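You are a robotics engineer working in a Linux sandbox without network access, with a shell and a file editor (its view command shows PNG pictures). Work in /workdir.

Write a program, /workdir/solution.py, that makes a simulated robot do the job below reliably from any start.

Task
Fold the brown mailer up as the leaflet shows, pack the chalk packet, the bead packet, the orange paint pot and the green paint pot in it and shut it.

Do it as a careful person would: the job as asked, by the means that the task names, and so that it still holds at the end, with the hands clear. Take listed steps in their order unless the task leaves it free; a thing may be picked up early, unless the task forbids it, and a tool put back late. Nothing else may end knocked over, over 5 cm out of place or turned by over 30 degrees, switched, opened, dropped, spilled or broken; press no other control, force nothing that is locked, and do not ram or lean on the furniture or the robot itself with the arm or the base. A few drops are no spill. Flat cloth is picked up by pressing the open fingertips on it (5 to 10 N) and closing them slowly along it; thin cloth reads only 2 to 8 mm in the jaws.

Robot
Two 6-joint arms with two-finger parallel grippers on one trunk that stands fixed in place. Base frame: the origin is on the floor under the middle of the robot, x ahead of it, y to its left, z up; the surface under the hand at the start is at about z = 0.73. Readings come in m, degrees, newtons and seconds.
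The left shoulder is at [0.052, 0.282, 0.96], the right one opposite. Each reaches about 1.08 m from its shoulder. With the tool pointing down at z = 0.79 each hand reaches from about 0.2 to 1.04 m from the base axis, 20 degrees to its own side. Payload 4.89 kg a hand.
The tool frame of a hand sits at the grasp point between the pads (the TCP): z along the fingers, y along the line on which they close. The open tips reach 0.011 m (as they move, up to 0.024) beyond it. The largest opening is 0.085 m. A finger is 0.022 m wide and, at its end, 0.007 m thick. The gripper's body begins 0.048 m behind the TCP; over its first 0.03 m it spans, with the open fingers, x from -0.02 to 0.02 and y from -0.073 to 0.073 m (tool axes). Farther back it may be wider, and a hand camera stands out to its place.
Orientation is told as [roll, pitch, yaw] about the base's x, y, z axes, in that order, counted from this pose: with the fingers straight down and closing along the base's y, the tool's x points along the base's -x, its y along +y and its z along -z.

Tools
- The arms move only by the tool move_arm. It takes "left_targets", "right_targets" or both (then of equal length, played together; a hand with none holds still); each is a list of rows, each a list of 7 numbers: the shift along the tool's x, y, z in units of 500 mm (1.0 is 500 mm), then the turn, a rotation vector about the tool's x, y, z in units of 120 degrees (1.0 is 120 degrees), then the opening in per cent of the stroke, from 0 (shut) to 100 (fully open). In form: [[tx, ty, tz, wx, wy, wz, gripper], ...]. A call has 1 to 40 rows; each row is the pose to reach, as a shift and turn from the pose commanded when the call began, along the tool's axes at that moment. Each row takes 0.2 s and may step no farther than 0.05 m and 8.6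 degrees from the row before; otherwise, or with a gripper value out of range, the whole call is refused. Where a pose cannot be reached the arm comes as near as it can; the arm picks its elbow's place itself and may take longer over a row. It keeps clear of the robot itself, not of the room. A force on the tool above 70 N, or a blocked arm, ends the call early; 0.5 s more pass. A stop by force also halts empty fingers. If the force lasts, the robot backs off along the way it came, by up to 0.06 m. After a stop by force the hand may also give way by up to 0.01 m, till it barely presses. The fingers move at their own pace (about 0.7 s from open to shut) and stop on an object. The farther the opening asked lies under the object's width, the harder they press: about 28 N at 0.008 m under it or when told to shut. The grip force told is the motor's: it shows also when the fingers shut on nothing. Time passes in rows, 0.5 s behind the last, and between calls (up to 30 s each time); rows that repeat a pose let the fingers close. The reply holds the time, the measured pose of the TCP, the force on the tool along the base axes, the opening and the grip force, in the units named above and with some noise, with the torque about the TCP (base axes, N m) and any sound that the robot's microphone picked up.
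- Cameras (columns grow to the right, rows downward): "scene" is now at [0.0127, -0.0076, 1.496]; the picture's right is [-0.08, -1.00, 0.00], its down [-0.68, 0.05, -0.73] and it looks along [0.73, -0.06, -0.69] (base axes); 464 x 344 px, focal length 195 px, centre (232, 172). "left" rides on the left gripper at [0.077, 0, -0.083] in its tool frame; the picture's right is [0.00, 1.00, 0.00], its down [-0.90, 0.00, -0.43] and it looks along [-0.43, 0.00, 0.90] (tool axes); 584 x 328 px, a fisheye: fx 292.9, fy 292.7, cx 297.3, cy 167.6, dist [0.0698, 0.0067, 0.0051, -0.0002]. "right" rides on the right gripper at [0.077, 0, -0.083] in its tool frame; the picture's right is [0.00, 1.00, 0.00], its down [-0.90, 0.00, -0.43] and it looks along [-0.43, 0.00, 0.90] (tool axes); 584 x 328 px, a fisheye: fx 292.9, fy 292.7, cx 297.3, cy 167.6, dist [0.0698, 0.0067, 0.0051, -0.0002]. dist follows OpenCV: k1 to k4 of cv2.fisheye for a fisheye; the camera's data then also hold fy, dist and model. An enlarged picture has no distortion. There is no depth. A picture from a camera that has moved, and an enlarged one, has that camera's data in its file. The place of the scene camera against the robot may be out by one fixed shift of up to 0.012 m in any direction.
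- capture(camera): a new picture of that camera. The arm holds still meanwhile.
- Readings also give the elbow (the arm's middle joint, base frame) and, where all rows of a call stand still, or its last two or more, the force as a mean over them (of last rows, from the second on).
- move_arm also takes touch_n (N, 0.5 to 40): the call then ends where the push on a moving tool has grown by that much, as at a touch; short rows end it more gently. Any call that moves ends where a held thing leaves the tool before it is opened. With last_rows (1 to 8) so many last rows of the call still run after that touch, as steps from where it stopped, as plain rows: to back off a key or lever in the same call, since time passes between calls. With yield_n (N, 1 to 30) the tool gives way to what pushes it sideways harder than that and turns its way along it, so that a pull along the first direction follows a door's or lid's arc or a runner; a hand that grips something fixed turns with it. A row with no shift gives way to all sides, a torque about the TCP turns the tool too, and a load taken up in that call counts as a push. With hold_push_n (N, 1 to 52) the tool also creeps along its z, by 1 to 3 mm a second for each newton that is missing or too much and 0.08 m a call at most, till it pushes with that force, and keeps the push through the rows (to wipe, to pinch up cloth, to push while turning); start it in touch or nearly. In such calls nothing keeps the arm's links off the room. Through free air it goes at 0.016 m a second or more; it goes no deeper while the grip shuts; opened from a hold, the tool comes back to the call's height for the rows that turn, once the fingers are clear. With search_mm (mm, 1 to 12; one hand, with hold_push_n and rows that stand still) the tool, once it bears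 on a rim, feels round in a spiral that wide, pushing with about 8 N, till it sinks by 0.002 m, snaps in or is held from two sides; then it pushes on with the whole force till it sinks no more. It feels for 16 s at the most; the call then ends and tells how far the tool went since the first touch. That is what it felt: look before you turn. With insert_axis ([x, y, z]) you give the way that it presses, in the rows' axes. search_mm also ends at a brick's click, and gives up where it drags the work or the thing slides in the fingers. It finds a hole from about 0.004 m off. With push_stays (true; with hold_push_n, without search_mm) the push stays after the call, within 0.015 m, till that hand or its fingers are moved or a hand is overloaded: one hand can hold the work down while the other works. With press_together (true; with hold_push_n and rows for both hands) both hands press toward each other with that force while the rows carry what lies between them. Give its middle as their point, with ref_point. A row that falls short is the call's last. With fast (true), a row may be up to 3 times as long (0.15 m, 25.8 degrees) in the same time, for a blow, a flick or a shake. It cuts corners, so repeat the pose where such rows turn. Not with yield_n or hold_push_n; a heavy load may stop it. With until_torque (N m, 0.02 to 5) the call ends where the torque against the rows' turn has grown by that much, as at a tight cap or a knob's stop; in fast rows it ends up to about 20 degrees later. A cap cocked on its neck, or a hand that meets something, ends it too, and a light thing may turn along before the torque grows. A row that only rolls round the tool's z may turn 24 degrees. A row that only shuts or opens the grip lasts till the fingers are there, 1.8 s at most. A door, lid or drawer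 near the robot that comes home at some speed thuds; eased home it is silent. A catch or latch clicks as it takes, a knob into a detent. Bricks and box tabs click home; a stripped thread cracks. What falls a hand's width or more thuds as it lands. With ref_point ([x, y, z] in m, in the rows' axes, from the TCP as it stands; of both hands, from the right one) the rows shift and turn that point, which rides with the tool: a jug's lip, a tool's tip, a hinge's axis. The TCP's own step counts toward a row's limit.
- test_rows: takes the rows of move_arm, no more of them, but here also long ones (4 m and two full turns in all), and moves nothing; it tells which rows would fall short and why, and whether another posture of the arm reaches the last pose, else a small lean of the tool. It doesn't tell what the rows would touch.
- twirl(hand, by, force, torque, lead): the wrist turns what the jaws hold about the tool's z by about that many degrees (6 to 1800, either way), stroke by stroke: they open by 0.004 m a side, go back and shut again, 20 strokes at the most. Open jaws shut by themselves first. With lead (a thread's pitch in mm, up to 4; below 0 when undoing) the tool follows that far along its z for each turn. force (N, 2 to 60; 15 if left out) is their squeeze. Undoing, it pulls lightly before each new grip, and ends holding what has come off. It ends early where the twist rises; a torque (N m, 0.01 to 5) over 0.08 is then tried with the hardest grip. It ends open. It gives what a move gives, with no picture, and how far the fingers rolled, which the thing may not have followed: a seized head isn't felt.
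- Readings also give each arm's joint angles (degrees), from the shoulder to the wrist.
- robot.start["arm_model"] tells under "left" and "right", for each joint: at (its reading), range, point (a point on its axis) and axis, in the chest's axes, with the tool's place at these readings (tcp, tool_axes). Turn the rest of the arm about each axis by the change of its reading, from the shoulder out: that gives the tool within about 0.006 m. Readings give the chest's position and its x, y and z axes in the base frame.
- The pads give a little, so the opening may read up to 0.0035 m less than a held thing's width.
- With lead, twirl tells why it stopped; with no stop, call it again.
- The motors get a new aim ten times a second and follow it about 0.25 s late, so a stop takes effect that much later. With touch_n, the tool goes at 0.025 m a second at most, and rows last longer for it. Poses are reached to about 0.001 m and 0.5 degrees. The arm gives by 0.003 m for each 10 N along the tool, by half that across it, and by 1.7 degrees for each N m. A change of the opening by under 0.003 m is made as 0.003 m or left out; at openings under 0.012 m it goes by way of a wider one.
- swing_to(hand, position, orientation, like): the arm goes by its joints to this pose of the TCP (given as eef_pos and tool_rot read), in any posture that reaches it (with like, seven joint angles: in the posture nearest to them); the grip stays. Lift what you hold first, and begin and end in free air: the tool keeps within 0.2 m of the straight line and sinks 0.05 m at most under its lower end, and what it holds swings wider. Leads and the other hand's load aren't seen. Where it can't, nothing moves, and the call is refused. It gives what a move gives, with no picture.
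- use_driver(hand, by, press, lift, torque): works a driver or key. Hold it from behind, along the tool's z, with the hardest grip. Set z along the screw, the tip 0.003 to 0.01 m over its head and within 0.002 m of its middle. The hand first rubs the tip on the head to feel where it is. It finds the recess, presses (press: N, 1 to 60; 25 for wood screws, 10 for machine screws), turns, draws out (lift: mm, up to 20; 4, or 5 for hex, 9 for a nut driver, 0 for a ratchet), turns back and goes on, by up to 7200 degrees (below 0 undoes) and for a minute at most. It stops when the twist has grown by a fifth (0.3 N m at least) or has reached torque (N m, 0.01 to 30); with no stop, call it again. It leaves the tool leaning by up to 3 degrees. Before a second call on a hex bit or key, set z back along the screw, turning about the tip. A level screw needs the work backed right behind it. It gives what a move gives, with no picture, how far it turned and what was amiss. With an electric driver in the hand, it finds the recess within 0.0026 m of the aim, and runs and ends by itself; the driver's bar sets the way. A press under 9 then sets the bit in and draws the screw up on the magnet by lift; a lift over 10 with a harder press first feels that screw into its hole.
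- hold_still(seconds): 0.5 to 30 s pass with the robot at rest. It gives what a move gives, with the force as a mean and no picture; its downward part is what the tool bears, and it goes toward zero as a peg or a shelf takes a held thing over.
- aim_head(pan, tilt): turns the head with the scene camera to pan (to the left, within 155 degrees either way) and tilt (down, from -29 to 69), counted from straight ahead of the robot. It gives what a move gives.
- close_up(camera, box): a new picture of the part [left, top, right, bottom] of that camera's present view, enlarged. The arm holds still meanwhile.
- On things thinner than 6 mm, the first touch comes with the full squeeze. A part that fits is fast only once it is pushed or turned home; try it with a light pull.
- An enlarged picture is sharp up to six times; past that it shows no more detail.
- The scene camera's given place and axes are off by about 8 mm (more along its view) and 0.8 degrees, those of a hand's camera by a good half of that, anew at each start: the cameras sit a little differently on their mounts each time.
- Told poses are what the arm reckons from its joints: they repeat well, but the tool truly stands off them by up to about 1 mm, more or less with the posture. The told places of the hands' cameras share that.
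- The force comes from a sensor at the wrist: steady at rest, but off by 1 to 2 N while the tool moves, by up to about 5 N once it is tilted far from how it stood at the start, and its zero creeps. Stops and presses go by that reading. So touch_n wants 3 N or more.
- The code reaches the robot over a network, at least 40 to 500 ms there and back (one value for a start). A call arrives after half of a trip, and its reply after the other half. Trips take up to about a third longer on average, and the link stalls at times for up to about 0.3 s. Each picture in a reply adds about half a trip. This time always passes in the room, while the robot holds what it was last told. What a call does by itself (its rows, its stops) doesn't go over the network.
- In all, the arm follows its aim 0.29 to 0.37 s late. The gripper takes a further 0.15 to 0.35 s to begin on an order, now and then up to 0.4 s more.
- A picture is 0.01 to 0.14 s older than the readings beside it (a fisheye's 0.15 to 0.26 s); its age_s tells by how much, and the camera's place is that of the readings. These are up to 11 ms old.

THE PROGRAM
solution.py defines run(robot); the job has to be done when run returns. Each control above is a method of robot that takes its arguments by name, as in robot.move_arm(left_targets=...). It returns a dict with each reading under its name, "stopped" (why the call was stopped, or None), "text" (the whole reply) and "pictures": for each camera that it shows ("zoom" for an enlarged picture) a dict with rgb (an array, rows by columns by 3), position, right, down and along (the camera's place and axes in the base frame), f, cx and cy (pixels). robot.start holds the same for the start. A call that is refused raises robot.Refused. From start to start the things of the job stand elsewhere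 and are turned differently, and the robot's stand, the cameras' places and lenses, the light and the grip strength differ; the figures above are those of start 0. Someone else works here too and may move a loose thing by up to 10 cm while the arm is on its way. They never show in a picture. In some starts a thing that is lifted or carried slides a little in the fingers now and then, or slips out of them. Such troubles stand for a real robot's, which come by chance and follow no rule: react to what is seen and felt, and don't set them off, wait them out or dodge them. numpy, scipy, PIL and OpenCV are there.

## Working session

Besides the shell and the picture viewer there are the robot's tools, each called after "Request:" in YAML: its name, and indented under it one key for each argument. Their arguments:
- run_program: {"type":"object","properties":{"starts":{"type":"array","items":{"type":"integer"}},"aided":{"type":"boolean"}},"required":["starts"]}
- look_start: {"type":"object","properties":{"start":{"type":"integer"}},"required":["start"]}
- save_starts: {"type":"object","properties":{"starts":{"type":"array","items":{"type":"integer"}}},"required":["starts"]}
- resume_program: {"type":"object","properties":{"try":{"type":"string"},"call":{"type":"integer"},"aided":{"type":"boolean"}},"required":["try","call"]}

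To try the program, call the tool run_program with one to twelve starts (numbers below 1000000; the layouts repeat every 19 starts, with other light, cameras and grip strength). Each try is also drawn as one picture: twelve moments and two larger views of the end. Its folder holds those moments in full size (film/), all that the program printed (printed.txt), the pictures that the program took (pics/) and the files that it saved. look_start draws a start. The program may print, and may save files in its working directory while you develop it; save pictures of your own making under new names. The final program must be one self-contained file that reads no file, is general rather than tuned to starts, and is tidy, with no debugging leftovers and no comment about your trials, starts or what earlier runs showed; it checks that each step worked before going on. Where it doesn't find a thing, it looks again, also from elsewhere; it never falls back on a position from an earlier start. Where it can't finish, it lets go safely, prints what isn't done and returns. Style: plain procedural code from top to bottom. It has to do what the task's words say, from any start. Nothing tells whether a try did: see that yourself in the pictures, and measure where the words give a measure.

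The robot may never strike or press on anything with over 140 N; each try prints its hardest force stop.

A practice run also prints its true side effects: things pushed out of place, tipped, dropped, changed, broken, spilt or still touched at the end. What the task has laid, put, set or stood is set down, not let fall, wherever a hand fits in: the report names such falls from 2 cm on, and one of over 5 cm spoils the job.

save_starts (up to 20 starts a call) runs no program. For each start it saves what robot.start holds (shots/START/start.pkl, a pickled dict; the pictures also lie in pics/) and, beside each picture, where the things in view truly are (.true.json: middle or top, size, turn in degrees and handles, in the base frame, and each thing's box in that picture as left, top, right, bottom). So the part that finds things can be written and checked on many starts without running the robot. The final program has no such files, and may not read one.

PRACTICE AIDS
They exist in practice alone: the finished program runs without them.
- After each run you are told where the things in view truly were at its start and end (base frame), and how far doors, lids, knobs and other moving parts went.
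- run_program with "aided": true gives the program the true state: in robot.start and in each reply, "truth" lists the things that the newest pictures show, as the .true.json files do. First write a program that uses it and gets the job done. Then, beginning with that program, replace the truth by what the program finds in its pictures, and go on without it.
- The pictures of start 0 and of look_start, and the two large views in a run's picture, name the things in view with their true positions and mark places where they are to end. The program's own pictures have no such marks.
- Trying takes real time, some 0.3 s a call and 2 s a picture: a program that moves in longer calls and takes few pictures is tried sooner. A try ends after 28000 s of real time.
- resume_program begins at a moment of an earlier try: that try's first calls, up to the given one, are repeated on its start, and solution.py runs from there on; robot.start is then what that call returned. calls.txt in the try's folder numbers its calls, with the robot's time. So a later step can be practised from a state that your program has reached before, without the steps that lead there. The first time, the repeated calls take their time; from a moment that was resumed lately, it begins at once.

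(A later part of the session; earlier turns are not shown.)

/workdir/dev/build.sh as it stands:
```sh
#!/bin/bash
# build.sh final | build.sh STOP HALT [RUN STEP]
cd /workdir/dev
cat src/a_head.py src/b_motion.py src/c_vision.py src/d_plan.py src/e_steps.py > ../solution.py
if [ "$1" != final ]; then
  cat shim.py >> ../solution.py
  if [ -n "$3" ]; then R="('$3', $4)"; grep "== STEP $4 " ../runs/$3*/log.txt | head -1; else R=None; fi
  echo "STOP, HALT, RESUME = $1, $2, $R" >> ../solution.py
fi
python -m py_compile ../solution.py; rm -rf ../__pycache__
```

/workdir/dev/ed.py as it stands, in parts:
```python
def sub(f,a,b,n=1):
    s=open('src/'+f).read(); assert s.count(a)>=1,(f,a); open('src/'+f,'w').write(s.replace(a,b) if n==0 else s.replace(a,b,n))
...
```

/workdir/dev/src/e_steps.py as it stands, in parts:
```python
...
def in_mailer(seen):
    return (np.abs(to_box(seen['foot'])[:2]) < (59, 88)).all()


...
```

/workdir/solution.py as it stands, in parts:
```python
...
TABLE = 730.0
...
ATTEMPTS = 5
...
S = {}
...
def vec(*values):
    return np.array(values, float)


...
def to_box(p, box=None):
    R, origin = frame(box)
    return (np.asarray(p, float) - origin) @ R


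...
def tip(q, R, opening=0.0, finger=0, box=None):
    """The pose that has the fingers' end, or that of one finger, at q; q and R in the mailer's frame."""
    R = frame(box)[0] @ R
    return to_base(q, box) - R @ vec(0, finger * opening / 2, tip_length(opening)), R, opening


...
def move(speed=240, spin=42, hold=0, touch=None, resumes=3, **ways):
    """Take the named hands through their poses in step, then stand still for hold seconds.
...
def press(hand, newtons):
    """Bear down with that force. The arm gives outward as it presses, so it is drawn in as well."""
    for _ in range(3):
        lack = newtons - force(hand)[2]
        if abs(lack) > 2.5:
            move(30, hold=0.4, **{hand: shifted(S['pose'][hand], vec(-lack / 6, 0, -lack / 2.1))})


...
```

```bash
cd /workdir/dev; cat src/c_vision.py
```

```text
# ---------------------------------------------------------------- seeing

def as_view(camera, picture, mount_axes):
    """A picture with its camera's data; 'warm' tells card from table whatever the shading."""
    rgb = picture['rgb'].astype(np.float32)
    light = rgb.sum(2)
    return dict(camera=camera, rgb=rgb, light=light, warm=(rgb[..., 0] - rgb[..., 2]) / (light + 20),
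                position=1000 * vec(*picture['position']), mount_axes=mount_axes,
                axes=np.column_stack([picture[k] for k in ('right', 'down', 'along')]),
                focal=vec(picture['f'], picture.get('fy', picture['f'])),
                centre=vec(picture['cx'], picture['cy']) - 0.5,
                dist=picture['dist'] if picture.get('model') == 'fisheye' else None)


def camera_pose(view, mounts=None):
    fix = vec(*[(mounts or S['mounts']).get((view['camera'], k), 0) for k in range(6)])
    M = view['mount_axes']
    return view['position'] + M @ fix[:3], turn(M @ fix[3:]) @ view['axes']


def project(view, points, mounts=None):
    position, axes = camera_pose(view, mounts)
    d = (points - position) @ axes
    if view['dist'] is None:
        scale = 1 / np.maximum(d[..., 2], 1)
    else:
        r = np.hypot(d[..., 0], d[..., 1]) + 1e-9
        angle = np.minimum(np.arctan2(r, d[..., 2]), 1.5)
        scale = angle * np.polyval([*view['dist'][::-1], 1], angle ** 2) / r
    return view['centre'] + view['focal'] * d[..., :2] * scale[..., None]


def sample(image, pixels, outside=np.nan):
    pixels = pixels.astype(np.float32)
    return cv2.remap(image, pixels[..., 0], pixels[..., 1], cv2.INTER_LINEAR,
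                     borderMode=cv2.BORDER_CONSTANT, borderValue=[outside] * 3)


def take(camera, centre=None, half=0):
    """A new picture; with centre, an enlarged one that shows half mm to each side of that point."""
    if centre is None:
        picture = call('capture', camera=camera)['pictures'][camera]
    else:
        whole = S['whole']
        u, v = project(whole, centre)
        size = whole['focal'][0] * half / ((centre - whole['position']) @ whole['axes'][:, 2])
        height, width = whole['light'].shape
        box = np.clip([u - size, v - 0.74 * size, u + size, v + 0.74 * size], 0, [width, height] * 2)
        picture = call('close_up', camera=camera, box=[int(b) for b in box])['pictures']['zoom']
    return as_view(camera, picture, np.eye(3) if camera == 'scene' else measured(camera)[1])


def silhouette(rims, shape):
    mask = np.zeros(shape, np.uint8)
    for rim in rims:
        for ring in (rim[:, 0], rim.mean(1), rim[:, 1]):
            cv2.fillPoly(mask, [np.round(np.clip(ring, -4000, 4000) * 8).astype(np.int32)], 1, shift=3)
    return cv2.morphologyEx(mask, cv2.MORPH_CLOSE, np.ones((3, 3), np.uint8))


def match_edges(view, known, span):
    """Pair the model's silhouette with the steps from card to table within span pixels of it.

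    Gives the rim points' indices, their normals and targets in the picture, and how many were sought.
    """
    rims = [project(view, rim, known) for rim in folded_rims(known)]
    mask = silhouette(rims, view['light'].shape)
    pairs = np.concatenate(rims)
    along = np.concatenate([np.roll(r[:, 1], -1, 0) - np.roll(r[:, 1], 1, 0) for r in rims])
    normals = along[:, ::-1] * [1, -1] / (np.linalg.norm(along, axis=1, keepdims=True) + 1e-9)
    normals, index = np.vstack([normals, -normals]), np.tile(np.arange(len(pairs)), 2)
    face = np.einsum('ijk,ik->ij', pairs[index], normals).argmax(1)
    points = pairs[index, face]

    def across(image, offsets):
        return sample(image, points[:, None] + normals[:, None] * offsets[:, None])

    on_outline = across(mask.astype(np.float32), vec(2.2, 3.5, 5)).sum(1) < 0.2
    near = cv2.dilate(mask, np.ones((61, 61), np.uint8)) > 0
    if on_outline.sum() < 20 or not mask.any():
        return index[:0], normals[:0], points[:0], 1
    index, normals, points = (2 * index + face)[on_outline], normals[on_outline], points[on_outline]
    table_level, card_level = np.percentile(view['warm'][near & (mask == 0)], 25), \
        np.percentile(view['warm'][mask > 0], 70)
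    table_light = np.median(view['light'][near & (mask == 0)])
    offsets = np.arange(-span - 4, span + 4.1)
    card = (across(view['warm'], offsets) - table_level) / max(card_level - table_level, 0.08)
    windows = np.lib.stride_tricks.sliding_window_view(np.nan_to_num(card, nan=0.5), 9, 1)
    lights = np.lib.stride_tricks.sliding_window_view(np.nan_to_num(across(view['light'], offsets)), 9, 1)
    inside, outside = windows[..., :2].mean(2), windows[..., 7:].mean(2)
    clear = (inside > 0.65) & (inside < 1.8) & (np.abs(outside) < 0.4) & \
        (lights[..., 6:].min(2) > 0.35 * table_light)
    step = np.clip(windows, 0, 1) @ vec(0, 1, 2, 2, 0, -2, -2, -1, 0) / 5
    score = np.where(clear, step - 0.3 * np.abs(offsets[4:-4]) / span, 0)
    rows, best = np.arange(len(index)), score.argmax(1)
    found = score[rows, best] > 0.3
    inside, outside = inside[rows, best, None], outside[rows, best, None]
    share = (windows[rows, best, 2:7] - outside) / np.maximum(inside - outside, 0.2)
    shift = offsets[4:-4][best] + np.clip(share, 0, 1).sum(1) - 2.5
    return index[found], normals[found], (points + normals * shift[:, None])[found], len(index)


def fit_model(views, start, loose, spans=(16, 10, 6, 3, 3)):
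    """Fit the values named in loose (each with its expected spread) to the outlines in the views.

    Gives the fitted values, their standard errors and the share of the outline that was matched.
    """
    names, spread = list(loose), vec(*loose.values())
    change = np.zeros(len(names))

    def values(change):
        return {**start, **{k: start.get(k, 0) + d for k, d in zip(names, change * spread)}}

    def misses(change):
        known = values(change)
        points = np.concatenate(folded_rims(known)).reshape(-1, 3)
        return np.concatenate([((project(view, points[index], known) - targets) * normals).sum(1)
                               for view, (index, normals, targets, _) in zip(views, matches)])

    for span in spans:
        matches = [match_edges(view, values(change), span) for view in views]
        miss = misses(change)
        J = np.column_stack([(misses(change + 0.01 * e) - miss) / 0.01 for e in np.eye(len(names))])
        update = np.zeros(len(names))
        for scale in span * vec(0.8, 0.5, 0.3, 0.2, 0.2):
            weight = 0.25 / (1 + ((miss + J @ update) / scale) ** 2) ** 2
            normal = J.T @ (J * weight[:, None]) + np.eye(len(names))
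            update = -np.linalg.solve(normal, J.T @ (weight * miss) + change)
        change = change + update
    errors = dict(zip(names, spread * np.sqrt(np.diag(np.linalg.inv(normal)))))
    return values(change), errors, (np.abs(misses(change)) < 1.3).sum() / sum(m[3] for m in matches)


CELL = 4.0
MAP_CORNER = vec(300, -700)
MAP_SHAPE = (250, 375)


def map_points(height=0.0):
    rows, cols = np.indices(MAP_SHAPE)
    return np.dstack([MAP_CORNER[0] + CELL * rows, MAP_CORNER[1] + CELL * cols,
                      np.full(MAP_SHAPE, TABLE + height)])


def from_above(view, key, height=0.0):
    return sample(view[key], project(view, map_points(height)))


def shadow_on_map(view, box):
    """The map's cells that the mailer hides from the camera."""
    eye = camera_pose(view)[0]
    rims = [eye + (rim - eye) * (TABLE - eye[2]) / (rim[..., 2:] - eye[2]) for rim in folded_rims(box)]
    return silhouette([((rim[..., :2] - MAP_CORNER) / CELL)[..., ::-1] for rim in rims], MAP_SHAPE)


def search_mailer(view, yaws):
    """The rough place of the mailer: where its silhouette best covers card and has table round it."""
    warm = from_above(view, 'warm')
    table_level = np.nanpercentile(warm[70:190, 100:300], 30)
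    card = np.nan_to_num(np.clip((warm - table_level - 0.08) / 0.04, -1, 1)).astype(np.float32)
    card[from_above(view, 'light') < 110] = 0
    best = (-np.inf, None)
    for yaw in yaws:
        box = {**S['box'], 'yaw': yaw}
        mask = shadow_on_map(view, box)
        band = cv2.dilate(mask, np.ones((13, 13), np.uint8)) - mask
        left, top, width, height = cv2.boundingRect(band)
        pattern = (mask / mask.sum() - band / band.sum())[top:top + height, left:left + width]
        _, score, _, (col, row) = cv2.minMaxLoc(cv2.matchTemplate(card, pattern.astype(np.float32), cv2.TM_CCORR))
        if score > best[0]:
            best = (score, {**box, 'x': box['x'] + CELL * (row - top), 'y': box['y'] + CELL * (col - left)})
    return best[1]


def locate_mailer(views, loose):
    """Fit the mailer's place and the named folds to the views; gives it and the share of it that was seen."""
    fitted, _, share = fit_model(views, {**S['box'], **S['mounts']}, dict(x=10, y=10, yaw=3, **loose))
    return {key: value for key, value in fitted.items() if key not in S['mounts']}, share


def look(**loose):
    """See where the mailer stands now, and how the folds named in loose (with their spread) stand."""
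    before = S['box']
    for attempt in range(3):
        box, share = locate_mailer([take('scene', to_base((40, 0, 30)), 330)], {**S['loose'], **loose})
        if share > 0.4:
            break
        if attempt:
            let_go()
        S['box'] = search_mailer(take('scene'), np.arange(-45, 46, 5) + before['yaw'])
    check(share > 0.3, 'the mailer is not to be seen')
    S['box'] = box
    return np.hypot(box['x'] - before['x'], box['y'] - before['y']) + 2 * abs(box['yaw'] - before['yaw'])


def view_from_above(hand, point, distance, offset=0):
    """A picture of the point by that hand's camera; offset turns it from the shoulder's side."""
    toward = azimuth(S['shoulders'][hand] - point)
    R = attitude(toward + offset, 12, toward)
    pose = point - R @ vec(48 - 0.42 * distance, 0, distance), R, 0
    approach(**{hand: [overhead(S['pose'][hand], 170), pose]})
    return take(hand)


def map_table():
    """Find the table's front edge, and for each cell of the map the distance to the nearest other thing."""
    view = take('scene')
    rgb, hidden = from_above(view, 'rgb'), cv2.dilate(shadow_on_map(view, S['box']), np.ones((9, 9), np.uint8))
    beside = (cv2.dilate(hidden, np.ones((25, 25), np.uint8)) > hidden) & (map_points()[..., 0] > S['box']['x'])
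    ratio = np.log((np.nan_to_num(rgb) + 5) / (np.nanmedian(rgb[beside], 0) + 5))
    bare = (np.ptp(ratio, axis=2) < 0.2) & (ratio.mean(2) > -0.6) & (ratio.mean(2) < 0.3)
    labels = cv2.connectedComponents(cv2.morphologyEx(bare.astype(np.uint8), cv2.MORPH_OPEN, np.ones((3, 3))))[1]
    table = np.isin(labels, np.flatnonzero(np.bincount(labels[beside & (labels > 0)]) > 50))
    cols = np.array([c for c in range(70, 310) if table[:, c].any() and not hidden[table[:, c].argmax() - 2, c]])
    front = map_points()[table.argmax(0)[cols], cols]
    slope, offset = theilslopes(front[:, 0], front[:, 1], method='joint')[:2]
    S['edge'] = (slope, offset)
    things = ~bare & (hidden == 0) & (from_edge(map_points()) > 20)
    things = cv2.morphologyEx(things.astype(np.uint8), cv2.MORPH_OPEN, np.ones((3, 3)))
    S['clearance'] = CELL * cv2.distanceTransform(1 - things, cv2.DIST_L2, 5)


def from_edge(points):
    return points[..., 0] - np.polyval(S['edge'], points[..., 1])


def clearance(points):
    cells = np.clip(np.round((points[..., :2] - MAP_CORNER) / CELL).astype(int), 0, vec(*MAP_SHAPE).astype(int) - 1)
    return S['clearance'][cells[..., 0], cells[..., 1]]


def survey():
    """Find the flat blank, and correct the three cameras' mounts by looking at it from several sides."""
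    park('left', 'right')
    call('aim_head', pan=7, tilt=45)
    S['mounts'], S['whole'] = {}, take('scene')
    S['box'] = search_mailer(S['whole'], range(-135, 225, 5))
    centre = to_base((80, 0, 0))
    views = []
    for hand, offsets in (('right', (-50, 50)), ('left', (-70, 0, 70))):
        views += [view_from_above(hand, centre, 300, offset) for offset in offsets]
        park(hand)
    views.append(take('scene', centre, 330))
    rough = locate_mailer(views[-1:], {})[0]
    S['box'] = search_mailer(views[3], rough['yaw'] + vec(-3, 0, 3))
    S['box'] = locate_mailer(views[:-1], {})[0]
    loose = {(camera, k): (12 if k < 3 else 1) if camera == 'scene' else (4 if k < 3 else 0.5)
             for camera in ('scene', 'left', 'right') for k in range(6)}
    start = {**S['box'], ('scene', 0): S['box']['x'] - rough['x'], ('scene', 1): S['box']['y'] - rough['y']}
    fitted = fit_model(views, start, dict(x=10, y=10, yaw=3) | loose, (12, 8, 5, 3, 3))[0]
    S['box'], S['mounts'] = {key: fitted[key] for key in S['box']}, {key: fitted[key] for key in loose}
    for view in views:
        check(fit_model([view], fitted, dict(x=0.1), (3,))[2] > 0.3, 'the pictures of the blank do not agree')
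    map_table()


def goods_corners(size, x, y, yaw, foot):
    """The lower and the upper corners of a thing whose underside lies foot over the table."""
    across, length, height = size
    ring = [vec(u * length, v * across, 0) / 2 for u in (-1, 1) for v in (-1, 1)] if length else \
        [across / 2 * heading(angle) for angle in range(0, 360, 15)]
    return np.array([ring, ring + vec(0, 0, height)]) @ turn([0, 0, yaw]).T + vec(x, y, TABLE + foot)


def colour_patches(view, name):
    """The patches of that thing's colour over the table: their outlines and about where they lie."""
    hue, spread, saturation, brightness = GOODS[name]['colour']
    hsv = cv2.cvtColor(cv2.GaussianBlur(view['rgb'], (0, 0), 0.7) / 255, cv2.COLOR_RGB2HSV)
    mask = (np.abs(wrap(hsv[..., 0] - hue)) < spread) & (hsv[..., 1] > saturation) & (hsv[..., 2] > brightness)
    mask = cv2.morphologyEx(mask.astype(np.uint8), cv2.MORPH_CLOSE, np.ones((5, 5)))
    points = map_points(22).reshape(-1, 3)
    pixels = project(view, points)
    patches = []
    for contour in cv2.findContours(mask, cv2.RETR_EXTERNAL, cv2.CHAIN_APPROX_NONE)[0]:
        hull = cv2.convexHull(contour)
        moments = cv2.moments(hull)
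        if moments['m00'] > 60:
            middle = vec(moments['m10'], moments['m01']) / moments['m00']
            point = points[np.linalg.norm(pixels - middle, axis=1).argmin()]
            if from_edge(point) > 0:
                patches.append((hull[:, 0].astype(float), point))
    return patches


def locate_goods(view, name):
    """Where the view shows that thing: its underside's middle, its length's yaw, its size, and the misfit.

    Its top must show whole; its sides may be too dark to show. It may lie on its side or on another thing.
    """
    directions = np.array([cos_sin(angle) for angle in range(0, 360, 15)]).T
    flat, on_side = GOODS[name]['sizes']
    sightings = []
    for hull, point in colour_patches(view, name):
        extent = (hull @ directions).max(0)
        breadth = (extent + np.roll(extent, 12)).min()
        for size, foot, doubt in ((flat, 3, 0), (flat, 25, 0.015), (on_side, 2, 0.02)):
            def misses(values):
                corners = project(view, goods_corners(size, *values, foot)) @ directions
                return np.append(np.clip(extent, corners[1].max(0), corners.max((0, 1))) - extent,
                                 0.1 * (corners.max((0, 1)) - extent))

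            for yaw in (1, 60, 120) if size[1] else (1,):
                fit = least_squares(misses, [point[0], point[1], yaw], loss='soft_l1', max_nfev=20)
                miss = np.sqrt(np.mean(fit.fun[:24] ** 2)) / breadth + doubt
                if miss < 0.09:
                    sightings.append(dict(foot=vec(*fit.x[:2], TABLE + foot), yaw=fit.x[2], size=size, miss=miss))
    return min(sightings, key=lambda seen: seen['miss'], default=None)
```

```bash
cd /workdir/dev; cat src/d_plan.py
```

```text
# ---------------------------------------------------------------- the hands' poses at the mailer

def at_edge(edge, out, camera, depth, height):
    """The open hand with one finger's pad depth inside the edge of a flat flap that points to out."""
    R = attitude(camera, 3, out)
    return tip(vec(*edge, height) - depth * heading(out), R, 85, np.sign(R[:, 1] @ heading(out)))


def holding_front(y, camera, opening=0, box=None):
    return tip((-59, y, 38), attitude(camera), opening, box=box)


def on_wall(end, angle, gap=0):
    """A finger on the outer face of the front (end -1) or back (1) wall, folded by angle."""
    c, s = cos_sin(angle)
    R, y = (attitude(0, 40, 0), 0) if end > 0 else (attitude(90, 25, 180), 35)
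    return against(vec(end * 58.5, y, CARD / 2) + 51 * vec(end * c, 0, s), vec(end * s, 0, -c), R, gap)


def on_ear(side, end, angle, gap=0):
    """A finger on the outer face of an ear of the front (end -1) or back (1) wall."""
    c, s = cos_sin(angle)
    mirror, normal = vec(1, side, 1), vec(end * c, s, 0)
    if end > 0:
        camera = np.interp(angle, [0, 60, 135], [80, 90, 130])
        radius, lean = 42, 38 * heading(camera)
    else:
        camera = np.interp(angle, [0, 154], [290, 186])
        radius, lean = 35, vec(-10, 28, 0) + 15 * normal
    return against(mirror * (vec(end * 59, 87, 12) + radius * vec(-end * s, c, 0)), mirror * normal,
                   leaning(side * camera, mirror * lean), gap)


def forking(side, y, z, lean, opening, x=0, tilt=0):
    """The open hand astride a side wall, with its inner finger's end at x, y, z."""
    return tip((x, side * y, z), leaning(180, (-tilt, side * lean)), opening, -side)


def clasping(side, opening, z=22):
    return tip((-24, side * 88, z), attitude(180, 18, 180), opening)


def on_wall_top(side, z):
    return tip((20, side * 95, z), attitude(180, 43, -88 * side))


def lid_axes(angle):
    """Along the lid from its hinge, and the normal of its inner face."""
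    c, s = cos_sin(angle)
    return vec(-s, 0, c), vec(-c, 0, -s)


def holding_tuck(lid, tuck, opening=0):
    along = lid_axes(lid + tuck)[0]
    R = np.column_stack([(0, 1, 0), np.cross(-along, (0, 1, 0)), -along])
    return tip(LID_HINGE + LID * lid_axes(lid)[0] + 32 * along, R, opening)


def holding_wing(side, lid, wing, opening=0, tilt=0):
    """tilt brings the hand forward out of the wing's plane, which spares reach."""
    along, inward = lid_axes(lid)
    c, s = cos_sin(wing)
    out = vec(0, side * c, 0) + s * inward
    c, s = cos_sin(24)
    x, z = c * out - s * along, -c * along - s * out
    R = turn([0, -tilt, 0]) @ np.column_stack([x, np.cross(z, x), z])
    return tip(LID_HINGE + 74 * along + (0, side * 80, 0) + 37 * out, R, opening)


def on_lid(lid, gap=0):
    along, inward = lid_axes(lid)
    return against(LID_HINGE + 58 * along + (0, 10, 0), -inward, attitude(180, 20, 90), gap)


def on_tuck(lid, tuck, radius, gap=0):
    along, inward = lid_axes(lid + tuck)
    return against(LID_HINGE + LID * lid_axes(lid)[0] + radius * along, -inward, attitude(270, 55, 180), gap)


def on_floor(q, R):
    return tip((*q, 0), R)


def front_pin(hand, y):
    """The better of two ways for the other hand to hold the floor while this one lifts the front wall at y.

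    Gives its margin of reach and of room between the arms, and the way.
    """
    ways = []
    for side in (1, -1):
        pinning = (30, y + 30 * side), attitude(90 * side, 30, 90 * side)
        apart = SIDE[hand] * (to_base((-100, y, 0)) - wrist(on_floor(*pinning)))[1]
        ways.append((min(ease(OTHER[hand], on_floor(*pinning)), apart - 70), pinning))
    return max(ways, key=lambda way: way[0])


def floor_pin(side):
    return (0, 15 * side), attitude(90 * side, 25, 90 * side)


# ---------------------------------------------------------------- where to work

def needs(stage):
    """What a stage needs: the mailer's yaw, each hand's farthest poses, the points that must lie on
    the table and, besides the mailer itself, those that must be clear of other things."""
    if stage == 'walls':
        return 90, dict(left=[tip((25, 35, 0), attitude(0, 40, 0)), at_edge((297.5, 0), 0, 90, -9, 80),
                              tip((240, 0, 42), attitude(0, 50, 0)), on_wall(1, 178)],
                        right=[on_wall(-1, 175), tip((-10, 0, 0), attitude(180, 15, 180))]), \
            [(-60, 105), (297, 40)], [(-130, 90), (-130, -90), (-130, 0), (320, 0)]
    if stage == 'lid':
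        return 0, dict(left=[tip((124, 0, 270), attitude(90)), backed(holding_wing(1, -30, 0, 42, 20), 45), on_lid(46)],
                       right=[backed(holding_wing(-1, -30, 0, 42, 20), 45), tip((31, 0, 110), attitude(180, 12, 180))]), \
            [(-70, 90), (-70, -90)], [(80, -190), (0, -150), (80, 190), (220, 0)]
    side = SIDE[stage]
    poses = {stage: [at_edge((0, side * 226), 90 * side, 180, 0, 0), forking(side, 53, 48, 10, 41), clasping(side, 9),
                     forking(side, 58, 99, 50, 55)],
             OTHER[stage]: [on_floor(*floor_pin(-side)), on_wall_top(side, 70)]}
    for s, hand in HAND.items() if stage == 'right' else ():
        poses[hand] += [on_ear(s, end, angle, gap) for end in (1, -1) for angle, gap in ((0, 50), (154, 0))]
        poses[hand].append(on_floor(*floor_pin(s)))
    return 0, poses, [(-68, 90), (-68, -90), (-30, side * 240)], [(0, side * 252), (220, 0)]


def outline(extra=()):
    """Points of the mailer's outline, and extra ones, in its own frame."""
    points = np.concatenate(folded_rims({**S['box'], 'x': 0, 'y': 0, 'yaw': 0}))[::3, 0] * (1, 1, 0)
    return np.vstack([points, *[(x, y, 0) for x, y in extra]])


def fitness(stage, places, yaw):
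    """For each place (x, y), the least of the stage's margins in mm."""
    _, poses, borne, extra = needs(stage)
    R, origins = turn([0, 0, yaw]), np.column_stack([places, np.full(len(places), TABLE)])
    margins = [spare_reach(hand, origins + R @ to_box(wrist(pose)), R @ frame()[0].T @ pose[1][:, 2])
               for hand in poses for pose in poses[hand]]
    margins += [from_edge(origins + R @ vec(*q, 0)) for q in borne]
    margins.append(clearance(origins[:, None] + outline(extra) @ R.T).min(1))
    return np.minimum(np.min(margins, 0), 35)


def best_place(stage):
    box = S['box']
    places = np.mgrid[450:950:10, -150:450:10].reshape(2, -1).T
    best = (-np.inf,)
    for turned in (0, -6, 6, -12, 12):
        yaw = wrap(needs(stage)[0] + turned, box['yaw'])
        margins = fitness(stage, places, yaw)
        merit = margins - 0.3 * abs(turned) - 0.02 * np.linalg.norm(places - (box['x'], box['y']), axis=1)
        x, y = places[merit.argmax()]
        best = max(best, (merit.max(), margins[merit.argmax()], x, y, yaw))
    return vec(*best[2:]), best[1]


def route(goal):
    """Places (x, y, yaw) on a way to the goal that keeps the mailer off the other things."""
    here, points = vec(*[S['box'][key] for key in ('x', 'y', 'yaw')]), outline()
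    best = (np.inf, None)
    for dx, dy, share in np.mgrid[-60:61:30, -30:151:30, 0:1.1:0.5].reshape(3, -1).T:
        via = here + (dx, dy, share * (goal[2] - here[2]))
        way = np.vstack([np.linspace(here, via, 7)[1:], np.linspace(via, goal, 7)[1:]])
        margins = [min(clearance(vec(x, y, 0) + points @ turn([0, 0, yaw]).T).min(), from_edge(vec(x, y)) - 30)
                   for x, y, yaw in way]
        cost = (np.maximum(30 - vec(*margins), 0) ** 2).sum() + np.hypot(dx, dy) + np.hypot(*(goal - via)[:2])
        if cost < best[0]:
            best = (cost, way)
    return [dict(x=x, y=y, yaw=yaw) for x, y, yaw in best[1]]


def front_grip_merit(hand, y, camera, way):
    """How many places of the way that grip on the front wall reaches, and with what margin."""
    margins = np.minimum.accumulate([ease(hand, holding_front(y, camera, 0, box)) for box in [S['box'], *way]])
    if S['box']['front'] < 70:
        lifting = ease(hand, at_edge((-124.3, y), 180, camera, -9, 0))
        margins = np.minimum(margins, min(lifting, front_pin(hand, y)[0]))
    count = max((margins[1:] > 0).sum(), 1)
    return count, margins[count]


# ---------------------------------------------------------------- taking hold of flaps, carrying the mailer

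def look_unmoved(**loose):
    check(look(**loose) < 30, 'the mailer has been moved')


def scoop(hand, edge, out, radius, camera, pinning, probe=(-9, 0), newtons=9):
    """Catch the edge of a flat flap with a finger's pad, swing the flap up and grip it upright.

    The other hand holds the floor down. probe says where the finger feels for the table's level, and
    how high the surface is there. A first short swing leaves the edge a little higher on the pad.
    """
    def at(depth, height):
        return at_edge(edge, out, camera, depth, height)

    def closing(inside, height, opening):
        return tip(vec(*edge, height) - (radius + 1 + inside) * heading(out), attitude(camera), opening)

    approach(**{hand: [overhead(S['pose'][hand], 220), overhead(at(probe[0], 0), 220), at(probe[0], 130)]})
    look_unmoved()
    approach(**{hand: [at(probe[0], 90), at(probe[0], probe[1] + 9)]})
    check(move(touch=4, **{hand: at(probe[0], probe[1] - 5)}), 'no table under the finger')
    level = tip_height(hand) - probe[1]
    check(abs(level) < 2.5, 'the finger is not on the table')
    move(**{hand: [at(probe[0], 70), at(-9, 70)] if probe[1] else at(-9, 8)})
    pin(OTHER[hand], *pinning, 26)
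    depth = 4.0
    for attempt in range(3):
        low = level - 1 - 0.5 * attempt
        for top in (16, 66):
            move(80, **{hand: [at(-9, tip_height(hand)), at(-9, level + 2)]})
            move(15, hold=0.4, **{hand: [at(-9, low), at(depth, low)]})
            for _ in range(2):
                change = np.clip(depth + (newtons - force(hand) @ heading(out)) / 2.4, 2, 7) - depth
                if abs(change) > 0.6:
                    depth += change
                    move(15, hold=0.4, **{hand: at(depth, low)})
            move(40, hold=0.2, **{hand: [at(depth + radius * (1 - c), low + (radius - 3) * s)
                                         for c, s in map(cos_sin, np.linspace(0, top, top // 5 + 1))]})
        move(18, hold=0.8, **{hand: [closing(*step) for step in ((15, 46, 85), (15, 44, 64), (11, 42, 42),
                                                                 (4, 40, 20), (0, 38, 8.5), (0, 38, 0))]})
        if 1.5 < width(hand) < 6:
            return
        move(60, hold=0.6, **{hand: [closing(0, 50, 30), closing(0, 75, 85)]})
    check(False, 'the flap could not be caught')


def grip_front(hand, y, camera):
    if S['box']['front'] < 70:
        S['loose']['front'] = 8
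        scoop(hand, (-124.3, y), 180, 64.5, camera, front_pin(hand, y)[1], probe=(75, CARD))
        S['box']['front'] = max(S['box']['front'], 50)
        unpin()
        park(OTHER[hand])
    else:
        ready = holding_front(y, camera, 44)
        approach(**{hand: [overhead(S['pose'][hand], 250), overhead(ready, 250), overhead(ready, 130)]})
        move(120, **{hand: ready})
        set_opening(hand, 0, 1.2)
        check(1.5 < width(hand) < 6, 'the front wall is not in the fingers')


def release_front(hand):
    """A wall that is only half raised springs back against the finger, and so shifts the mailer."""
    pose, upright = S['pose'][hand], S['box']['front'] > 70
    free = opened(pose, 44) if upright else opened(shifted(pose, frame()[0] @ (-16, 0, 0)), 68)
    move(50, hold=0.8, **{hand: [opened(pose, 8.5), free]})
    move(**{hand: overhead(free, 130)})
    park(hand)
    if not upright:
        S['box']['x'], S['box']['y'] = to_base((18, 0, 0))[:2]


def make_room(stage):
    """Carry the mailer by its front wall to where both hands can do the stage's work."""
    for _ in range(5):
        box, (goal, best) = S['box'], best_place(stage)
        margin = fitness(stage, [(box['x'], box['y'])], box['yaw'])[0]
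        if box['front'] > 35 and abs(wrap(box['yaw'] - needs(stage)[0])) < 16 and margin >= min(best - 6, 12):
            return
        if box['front'] < 70:
            goal[:2] -= 18 * heading(goal[2])[:2]
        way = route(goal)
        grips = {(hand, y, camera): front_grip_merit(hand, y, camera, way)
                 for hand in SIDE for y in (-35, 35) for camera in (90, -90)}
        hand, y, camera = max(grips, key=grips.get)
        way = way[:grips[hand, y, camera][0]]
        unpin()
        park('left', 'right')
        grip_front(hand, y, camera)
        poses = [holding_front(y, camera, 0, place) for place in way]
        lifted = [shifted(pose, vec(0, 0, 2)) for pose in [S['pose'][hand], *poses]]
        move(90, 28, hold=0.4, **{hand: lifted + poses[-1:]})
        S['box'].update(way[-1])
        release_front(hand)
        look()
    check(False, 'the mailer could not be brought to a place to work on it')
```

```bash
cd /workdir/dev; head -c 29000 src/e_steps.py
```

```text
# ---------------------------------------------------------------- folding

def fold_front():
    """The card springs back, so the wall is folded far past upright."""
    make_room('walls')
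    pin('left', (25, 35), attitude(0, 40, 0), 24)
    start = on_wall(-1, 38, 22)
    approach(right=[overhead(start, 200), backed(start, 90), start])
    move(70, right=[on_wall(-1, angle) for angle in np.linspace(38, 125, 9)])
    move(20, hold=4, right=[on_wall(-1, angle) for angle in np.linspace(135, 174, 5)])
    check(force('right')[2] > 3, 'the front wall was not under the finger')
    move(90, right=[on_wall(-1, angle) for angle in np.linspace(174, 70, 10)] + [backed(on_wall(-1, 70, 10), 100)])
    S['box'].update({'front': 90, 'left front ear': -35, 'right front ear': -35})
    S['loose'].update({'front': 3, 'left front ear': 8, 'right front ear': 8})
    unpin()


def raise_back():
    """Swing the back wall up by the tuck flap, far enough for a finger to get under it."""
    def holding(angle):
        c, s = cos_sin(angle)
        return tip((59 + 174.5 * c, 0, 38 + 174.5 * s), attitude(90))

    make_room('walls')
    scoop('left', (297.5, 0), 0, 60.5, 90, ((-10, 0), attitude(180, 15, 180)))
    move(100, hold=1, left=[holding(angle) for angle in range(10, 106, 5)])
    check(width('left') > 1.5, 'the tuck flap slipped out of the fingers')
    move(100, left=[holding(angle) for angle in range(95, 54, -10)])
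    set_opening('left', 60, 0.6)
    move(150, left=shifted(S['pose']['left'], frame()[0] @ (20, 0, 60)))
    S['box'].update(back=40, lid=2, tuck=9)
    S['loose'].update(back=8, lid=8)


def fold_back():
    make_room('walls')
    pin('right', (-10, 0), attitude(180, 15, 180), 22)
    R = attitude(0, 50, 0)
    approach(left=[overhead(S['pose']['left'], 250), tip((290, 0, 240), attitude(90)),
                   tip((290, 0, 120), attitude(45, 25, 0)), tip((250, 0, 42), R)])
    move(200, left=tip((120, 0, 38), R))
    move(70, left=[on_wall(1, angle) for angle in np.linspace(50, 125, 8)])
    move(20, hold=0.4, left=[on_wall(1, angle) for angle in (135, 149)])
    check(np.linalg.norm(force('left')) > 2, 'the back wall was not under the finger')
    S['pinned'] = None
    move(80, right=[shifted((*measured('right'), 0), vec(0, 0, 8)), tip((-25, 0, 70), attitude(180, 25, 180)),
                    tip((-45, 0, 82), attitude(180, 35, 180))])
    move(150, right=[tip((x, 0, z), attitude(180, 42, 180)) for x, z in ((-105, 85), (-105, 20), (-95, 10))])
    move(30, right=tip((-70, 0, 10), attitude(180, 42, 180)))
    move(20, hold=5, left=[shifted(on_wall(1, angle), frame()[0] @ (-7, 0, 0)) for angle in (152, 164, 176)])
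    move(80, left=[on_wall(1, angle) for angle in np.linspace(174, 75, 10)] + [tip((200, 0, 50), R)])
    move(left=[tip((270, 0, 60), R), tip((300, 0, 230), attitude(45, 20, 0))], right=backed(S['pose']['right'], 100))
    park('left', 'right')
    S['box'].update({'back': 90, 'lid': -23, 'tuck': 4, 'left back ear': -30, 'right back ear': -30})
    S['loose'].update({'back': 4, 'lid': 6, 'left back ear': 10, 'right back ear': 10})
    look()


def fold_ear(side, end):
    hand, name = HAND[side], f"{HAND[side]} {'back' if end > 0 else 'front'} ear"
    make_room('right')
    pin(OTHER[hand], *floor_pin(-side), 16)
    start = on_ear(side, end, 0, 45)
    approach(**{hand: [overhead(S['pose'][hand], 160), overhead(backed(start, 110), 160), backed(start, 110), start]})
    move(60, hold=4, **{hand: [on_ear(side, end, angle) for angle in np.linspace(0, 150, 11)]})
    move(100, **{hand: [on_ear(side, end, angle) for angle in np.linspace(150, 75, 6)] +
                 [on_ear(side, end, 75, 15), backed(on_ear(side, end, 75, 15), 110)]})
    S['box'][name], S['loose'][name] = 85, 6


def raise_side(side):
    """Swing a side wall up by its inner flap, so that it stays half raised."""
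    def holding(angle):
        c, s = cos_sin(angle)
        return tip((0, side * (90.7 + 71 * c), height + 70 * s), attitude(180))

    hand = HAND[side]
    make_room(hand)
    if S['pinned'] and S['pinned'][0] == hand:
        unpin()
    scoop(hand, (0, side * 226), 90 * side, 64.5, 180, floor_pin(-side), newtons=11)
    press(hand, 20)
    height = tip_height(hand)
    move(60, hold=0.8, **{hand: [holding(angle) for angle in np.linspace(10, 88, 9)]})
    check(width(hand) > 1.5, 'the side wall slipped out of the fingers')
    move(80, **{hand: [holding(angle) for angle in (80, 70, 60, 55)]})
    set_opening(hand, 51, 0.6)
    move(150, **{hand: shifted(S['pose'][hand], frame()[0] @ (0, side * 20, 60))})
    S['box'].update({hand + ' outer': 40, hand + ' top': 9, hand + ' inner': 21})


def roll_side(side):
    """Go astride the half raised wall and turn its inner flap over and down into the mailer."""
    hand = HAND[side]
    pin(OTHER[hand], *floor_pin(-side), 24)
    approach(**{hand: [overhead(S['pose'][hand], 170), forking(side, 235, 150, 25, 51), forking(side, 215, 75, 50, 55)]})
    way = [(185, 75, 50, 55), (150, 95, 50, 55), (115, 107, 50, 55), (85, 108, 50, 55), (58, 99, 50, 55),
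           (48, 72.5, 30, 52), (53, 48, 10, 41, -8, 6), (68, 32, 0, 25, -18, 13), (80, 23, 0, 15, -24, 18)]
    move(60, hold=0.4, **{hand: [forking(side, *step) for step in way]})
    move(40, hold=1.2, **{hand: clasping(side, 6)})
    S['box'].update({hand + ' outer': 90, hand + ' top': 80, hand + ' inner': 100,
                     hand + ' front ear': 90, hand + ' back ear': 90})
    for end in ('front', 'back'):
        S['loose'].pop(f'{hand} {end} ear', None)
    check(7.5 < width(hand) < 13, 'the side wall is not doubled over')


def latch_side(side):
    """One hand keeps the double wall together; the other presses on its top till both tabs click home."""
    hand, other = HAND[side], HAND[-side]
    if not 7.5 < width(hand) < 13:
        approach(**{hand: [overhead(S['pose'][hand], 250), overhead(clasping(side, 44, 100), 250), clasping(side, 44, 100)]})
        move(100, **{hand: clasping(side, 44)})
        set_opening(hand, 6, 1.2)
    unpin()
    approach(150, **{other: [shifted(on_wall_top(side, 115), frame()[0] @ (0, -105 * side, 0)),
                             on_wall_top(side, 90), on_wall_top(side, 78)]})
    clicks = S['clicks']
    for newtons in (30, 34, 38, 42):
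        press(other, newtons)
        for opening in (9.4, 6, 9.4):
            if S['clicks'] < clicks + 2:
                move(hold=1.6, **{hand: clasping(side, opening)})
        if S['clicks'] >= clicks + 2:
            break
    move(60, **{other: [on_wall_top(side, 90), shifted(on_wall_top(side, 115), frame()[0] @ (0, -125 * side, 0))]})
    set_opening(hand, 30)
    move(**{hand: backed(S['pose'][hand], 100)})
    park(hand, other)
    check(S['clicks'] >= clicks + 2, 'the tabs of the side wall did not click home')
    look()


# ---------------------------------------------------------------- packing

def find_goods(name):
    """Look for one of the goods with the scene camera, and then from above with the right hand's."""
    spots = [vec(np.polyval(S['edge'], y) + 210, y, TABLE) for y in (-230, 30, 280)]
    park('right')
    for spot in spots:
        seen = locate_goods(take('scene', spot, 280), name)
        if seen and seen['miss'] < 0.035:
            return seen
    sightings = []
    for spot in [to_base((12, -60, 0)), *spots]:
        seen = locate_goods(view_from_above('right', spot, 290), name)
        if seen and seen['miss'] < 0.045:
            return seen
        sightings += [seen] if seen else []
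    check(sightings, f'the {name} is not to be seen')
    return min(sightings, key=lambda seen: seen['miss'])


def in_mailer(seen):
    return (np.abs(to_box(seen['foot'])[:2]) < (59, 88)).all()


def gripping(foot, yaw, size, opening):
    """The hand on a thing whose underside's middle is at foot and whose length points to yaw."""
    R = attitude(yaw + 180, 12, yaw + 180)
    return foot + (0, 0, size[2] / 2) - R[:, 2] * tip_length(size[0]), R, opening


def grip_for(seen):
    outward = S['box']['yaw'] if in_mailer(seen) else azimuth(seen['foot'] - S['shoulders']['right'])
    yaw = outward + (wrap(2 * (seen['yaw'] - outward)) / 2 if seen['size'][1] else 0)
    return gripping(seen['foot'], yaw, seen['size'], seen['size'][0] + (16 if in_mailer(seen) else 24))


def holds_goods():
    return S['carried'] is not None and abs(width('right') - S['carried']['size'][0]) < 4


def pick(name, seen):
    for _ in range(3):
        above = backed(grip_for(seen), 100)
        approach(right=[overhead(S['pose']['right'], 140), overhead(above, 140), above])
        before, seen = seen, locate_goods(take('right'), name)
        check(seen, f'the {name} is no longer where it was seen')
        if np.linalg.norm((seen['foot'] - before['foot'])[:2]) < 15:
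            break
    grip = grip_for(seen)
    move(150, right=[backed(grip, 80), backed(grip, 30)])
    if move(touch=6, right=grip):
        move(30, right=backed(S['pose']['right'], 4))
    set_opening('right', seen['size'][0] - 8, 1.2)
    S['carried'] = {**seen, 'pose': S['pose']['right']}
    check(holds_goods(), f'the {name} is not in the fingers')


def put_in(name):
    """A pot is set down in its place. A packet is set down near the middle and slid to its side."""
    size, (x, y) = S['carried']['size'], GOODS[name]['place']
    side = np.sign(y)

    def carrying(x, y, height):
        return gripping(to_base((x, y, height)), S['box']['yaw'], size, size[0] - 8)

    height = 95 if in_mailer(S['carried']) else 55
    approach(150, right=[shifted(S['pose']['right'], (0, 0, height)), carrying(0, -230, height)])
    check(holds_goods(), f'the {name} slipped out of the fingers')
    look_unmoved()
    approach(150, right=[carrying(x - 8, -160, 95), carrying(x - 8, 18 * side, 95), carrying(x - 4, 18 * side, 35)])
    check(holds_goods(), f'the {name} slipped out of the fingers')
    move(touch=4, right=carrying(x, 18 * side, CARD - 2.5))
    set_opening('right', size[0] + 6, 0.8)
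    S['carried'] = None
    move(50, right=backed(S['pose']['right'], 35))
    if side:
        R = attitude(180, 12, 180)
        approach(70, right=[opened(S['pose']['right'], 0), tip((x - 4, -18 * side, 40), R)])
        if not move(touch=4, right=tip((x, -18 * side, 9), R)):
            move(40, hold=0.2, right=[tip((x, y - side * (size[0] / 2 + 10), 9), R), tip((x, 10 * side, 12), R)])
    move(150, right=backed(S['pose']['right'], 90))


def make_room_round(seen):
    """If the open fingers would meet a wall, bear on the thing's top and draw it clear. Tells whether it did."""
    x, y, _ = to_box(seen['foot'])
    if in_mailer(seen) and (abs(y) > 14 or x < -20):
        start, end = np.clip((x, y), (-28, -48), (40, 48)), (np.clip(x, -5, 34), 0)
        if y < 25:
            pin('left', (-10, 79), attitude(90, 40, 90), 18, WALL + 5)
    elif not in_mailer(seen) and abs(x) < 110 and abs(y) < 160:
        start, end = (x, np.sign(y) * max(abs(y), 123) if abs(y) > 92 else y), (x, np.sign(y) * 185)
    else:
        return False
    R = attitude(180, 12, 180)
    approach(right=[overhead(S['pose']['right'], 170), tip((*start, 150), R), tip((*start, 58), R)])
    if move(touch=3, right=tip((*start, 14), R)):
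        press('right', 5)
        move(30, hold=0.2, right=shifted(S['pose']['right'], to_base((*end, 0)) - to_base((*start, 0))))
    move(150, right=backed(S['pose']['right'], 110))
    unpin()
    park('left', 'right')
    look()
    return True


def pack(name):
    """A thing that has fallen into the mailer is taken out and set down properly, if that can be done."""
    make_room('lid')
    seen = find_goods(name)
    if in_mailer(seen) and S['attempt'] >= ATTEMPTS - 2:
        return
    if make_room_round(seen):
        seen = find_goods(name)
    pick(name, seen)
    put_in(name)
    seen = locate_goods(view_from_above('right', to_base((12, 0, 0)), 200, -30), name)
    check(seen and in_mailer(seen), f'the {name} is not in the mailer')
    off = np.abs(to_box(seen['foot'])[:2] - GOODS[name]['place'])
    check((off < (12, 25)).all(), f'the {name} does not lie in its place')


# ---------------------------------------------------------------- shutting

def crease_tuck():
    park('right')
    look()
    make_room('lid')
    approach(left=tip((124, 0, 275), attitude(90), 68))
    move(100, left=tip((124, 0, 205), attitude(90), 68))
    move(40, hold=1.2, left=[holding_tuck(-25, 25, 25), holding_tuck(-25, 25)])
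    check(1.5 < width('left') < 6, 'the tuck flap is not in the fingers')
    move(60, 30, hold=3, left=[holding_tuck(-25 - (angle - 25) / 15, angle) for angle in np.linspace(25, 100, 10)])
    move(60, 30, left=[holding_tuck(-20 - (angle - 55) / 4.5, angle) for angle in np.linspace(100, 55, 5)])
    set_opening('left', 34, 0.8)
    move(left=backed(S['pose']['left'], 80))
    S['box']['tuck'], S['loose']['tuck'] = 50, 6
    park('left')
    look()


def fold_wings():
    """Both hands fold the wings in and, holding them, lower the lid till they are within the side walls."""
    def both(*angles):
        return {hand: holding_wing(side, *angles) for side, hand in HAND.items()}

    lid = S['box']['lid'] + S['box']['back'] - 90
    ready = both(lid, 0, 42, -10 - lid)
    approach(**{hand: [tip((0, side * 170, 290), attitude(90 * side), 42), backed(ready[hand], 45)]
                for side, hand in HAND.items()})
    move(80, **ready)
    move(16, hold=1, **both(-10, 0))
    check(all(1.5 < width(hand) < 6 for hand in SIDE), 'the wings are not in the fingers')
    way = [(-10, wing) for wing in range(15, 91, 15)] + [(lid, 92) for lid in range(-8, 47, 9)]
    move(50, 28, hold=0.4, **{hand: [both(*angles)[hand] for angles in way] for hand in SIDE})
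    check(all(width(hand) > 1.5 for hand in SIDE), 'a wing slipped out of the fingers')
    set_opening('left', 15, 0.8)
    free = backed(S['pose']['left'], 40)
    move(100, left=free)
    approach(200, left=[opened(shifted(free, frame()[0] @ (0, 70, 30)), 0), tip((30, 130, 170), attitude(180, 20, 90)),
                        on_lid(46, 40), on_lid(46, 6)])
    move(30, left=on_lid(46))
    set_opening('right', 15, 1.2)
    free = backed(S['pose']['right'], 40)
    move(100, right=free)
    move(150, right=opened(shifted(free, frame()[0] @ (-50, -30, 20)), 0))
    S['box'].update({'lid': 46, 'left wing': 88, 'right wing': 88})


def shut_lid():
    """The right hand bends the tuck flap in behind the front wall while the left one lowers the lid."""
    if np.linalg.norm(S['pose']['left'][0] - on_lid(46)[0]) > 30:
        approach(left=[tip((30, 130, 250), attitude(180, 20, 90)), on_lid(30, 40), on_lid(30, 6)])
    move(40, left=[on_lid(46), on_lid(51)])
    approach(150, right=[tip((-130, -70, 175), attitude(225, 55, 180)), on_tuck(50, 50, 45, 45), on_tuck(50, 50, 45, 10)])
    move(40, hold=0.4, right=[on_tuck(50, angle, 45) for angle in np.linspace(50, 124, 10)])
    for lid, tuck, radius in ((56, 124, 42), (62, 123, 37), (68, 120, 30), (74, 114, 22)):
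        move(30, hold=0.4, left=on_lid(lid), right=on_tuck(lid, tuck, radius))
        check(force('left')[2] < 14, 'the tuck flap has caught on the front wall')
    move(80, right=on_tuck(74, 114, 22, 40))
    for lid in range(80, 106, 4):
        move(30, hold=0.4, left=on_lid(lid))
        if force('left')[2] > 12:
            break
    height = tip_height('left')
    move(100, left=on_lid(90, 80))
    check(height < WALL + 4.5, 'the lid does not go down')
    park('right')
    S['box'].update(lid=90, tuck=90)
    approach(left=tip((-10, 135, 215), attitude(90, 35, 90)))
    box, share = locate_mailer([take('left')], dict(lid=8))
    park('left')
    check(share > 0.5 and box['lid'] > 82, 'the lid does not stay shut')


# ---------------------------------------------------------------- the job

def let_go():
    """Put down what is held, open the fingers and take both hands away."""
    for hand in SIDE:
        adopt_measured(hand)
    if holds_goods():
        origin = S['carried']['pose']
        move(150, right=[overhead(S['pose']['right'], 130), overhead(origin, 130), backed(origin, 25)])
        move(touch=4, right=backed(origin, -2))
    S['carried'] = S['pinned'] = None
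    for hand in SIDE:
        if width(hand) > 1.5:
            set_opening(hand, min(width(hand) + 25, 85))
    move(100, **{hand: backed(S['pose'][hand], 100 * (tip_height(hand) < 250)) for hand in SIDE})
    park('left', 'right')


STEPS = [('find the blank', survey, ()),
         ('raise the front wall', make_room, ('walls',)), ('fold the front wall', fold_front, ()),
         ('raise the back wall', raise_back, ()), ('fold the back wall', fold_back, ()),
         *[(f'fold the {HAND[side]} {name} ear in', fold_ear, (side, end))
           for side in (-1, 1) for name, end in (('back', 1), ('front', -1))],
         *[(f'{verb} the {HAND[side]} side wall', step, (side,))
           for side in (-1, 1) for verb, step in (('raise', raise_side), ('turn over', roll_side), ('latch', latch_side))],
         *[('pack the ' + name, pack, (name,)) for name in GOODS],
         ('crease the tuck flap', crease_tuck, ()), ('fold the wings in', fold_wings, ()), ('shut the lid', shut_lid, ())]


def run(robot):
    S.update(robot=robot, reply=robot.start, clicks=0, pinned=None, carried=None, mounts={},
             box=dict(x=750, y=150, yaw=0, front=0), loose={}, zero={hand: vec(0, 0, 0) for hand in SIDE})
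    S['pose'] = {hand: (*measured(hand), width(hand)) for hand in SIDE}
    S['shoulders'] = {hand: 1000 * (vec(*robot.start['arm_model'][hand]['point'][0]) + robot.start['chest position'])
                      for hand in SIDE}
    work(0)


def work(first):
    for number, (name, step, arguments) in list(enumerate(STEPS))[first:]:
        for S['attempt'] in range(ATTEMPTS):
            try:
                if S['attempt'] and step is not survey:
                    look()
                step(*arguments)
                break
            except Failed as failure:
                print(f'{name}: {failure}')
                let_go()
        else:
            print('Not done:', ', '.join(name for name, _, _ in STEPS[number:]))
            return
    print('The mailer is folded, packed and shut.')
```

```bash
cd /workdir/dev; tail -c +29001 src/e_steps.py
```

```text
(no output)
```

```bash
cd /workdir/dev; cp -r src src_bak2; cat ed.py; python - <<'EOF'
from ed import *
sub('src/e_steps.py', """    if move(touch=3, right=tip((*start, 14), R)):
        press('right', 5)
""", """    if move(touch=3, right=tip((*start, 14), R)):
        if S['pinned']:
            press('left', 18)
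        press('right', 5)
""")
sub('src/e_steps.py', """def in_mailer(seen):
    return (np.abs(to_box(seen['foot'])[:2]) < (59, 88)).all()


""", "")
sub('src/c_vision.py', """def locate_goods(view, name):""", """def in_mailer(seen):
    return (np.abs(to_box(seen['foot'])[:2]) < (59, 88)).all()


def locate_goods(view, name):""")
sub('src/c_vision.py', """                if miss < 0.09:
                    sightings.append(dict(foot=vec(*fit.x[:2], TABLE + foot), yaw=fit.x[2], size=size, miss=miss))
""", """                seen = dict(foot=vec(*fit.x[:2], TABLE + foot), yaw=fit.x[2], size=size, miss=miss)
                if miss < 0.09 or in_mailer(seen):
                    sightings.append(seen)
""")
sub('src/c_vision.py', """    Its top must show whole; its sides may be too dark to show. It may lie on its side or on another thing.
""", """    Its top must show whole; its sides may be too dark to show. It may lie on its side or on another thing.
    In the mailer it may be partly hidden, and then the misfit is large.
""")
sub('src/e_steps.py', """    if in_mailer(seen) and S['attempt'] >= ATTEMPTS - 2:""", """    if in_mailer(seen) and (S['attempt'] >= ATTEMPTS - 2 or S['attempt'] and seen['miss'] > 0.09):""")
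EOF
./build.sh None False; tail -3 ../solution.py
```

```text
def sub(f,a,b,n=1):
    s=open('src/'+f).read(); assert s.count(a)>=1,(f,a); open('src/'+f,'w').write(s.replace(a,b) if n==0 else s.replace(a,b,n))
def between(f,a,b,new):
    s=open('src/'+f).read(); i=s.index(a); j=s.index(b,i) if b else len(s); open('src/'+f,'w').write(s[:i]+new+s[j:])
        check(False, 'test drop')
    _put(name)
STOP, HALT, RESUME = None, False, NoneTraceback (most recent call last):
  File "<stdin>", line 2, in <module>
  File "/workdir/dev/ed.py", line 2, in sub
    s=open('src/'+f).read(); assert s.count(a)>=1,(f,a); open('src/'+f,'w').write(s.replace(a,b) if n==0 else s.replace(a,b,n))
      ~~~~^^^^^^^^^^
FileNotFoundError: [Errno 2] No such file or directory: 'src/src/e_steps.py'
```

```bash
cd /workdir/dev; python - <<'EOF'
from ed import *
sub('e_steps.py', """    if move(touch=3, right=tip((*start, 14), R)):
        press('right', 5)
""", """    if move(touch=3, right=tip((*start, 14), R)):
        if S['pinned']:
            press('left', 18)
        press('right', 5)
""")
sub('e_steps.py', """def in_mailer(seen):
    return (np.abs(to_box(seen['foot'])[:2]) < (59, 88)).all()


""", "")
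sub('c_vision.py', """def locate_goods(view, name):""", """def in_mailer(seen):
    return (np.abs(to_box(seen['foot'])[:2]) < (59, 88)).all()


def locate_goods(view, name):""")
sub('c_vision.py', """                if miss < 0.09:
                    sightings.append(dict(foot=vec(*fit.x[:2], TABLE + foot), yaw=fit.x[2], size=size, miss=miss))
""", """                seen = dict(foot=vec(*fit.x[:2], TABLE + foot), yaw=fit.x[2], size=size, miss=miss)
                if miss < 0.09 or in_mailer(seen):
                    sightings.append(seen)
""")
sub('c_vision.py', """    Its top must show whole; its sides may be too dark to show. It may lie on its side or on another thing.
""", """    Its top must show whole; its sides may be too dark to show. It may lie on its side or on another thing.
    In the mailer it may be partly hidden, and then the misfit is large.
""")
sub('e_steps.py', """    if in_mailer(seen) and S['attempt'] >= ATTEMPTS - 2:""", """    if in_mailer(seen) and (S['attempt'] >= ATTEMPTS - 2 or S['attempt'] and seen['miss'] > 0.09):""")
EOF
./build.sh None False; tail -3 ../solution.py
```

```text
        check(False, 'test drop')
    _put(name)
STOP, HALT, RESUME = None, False, None
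```

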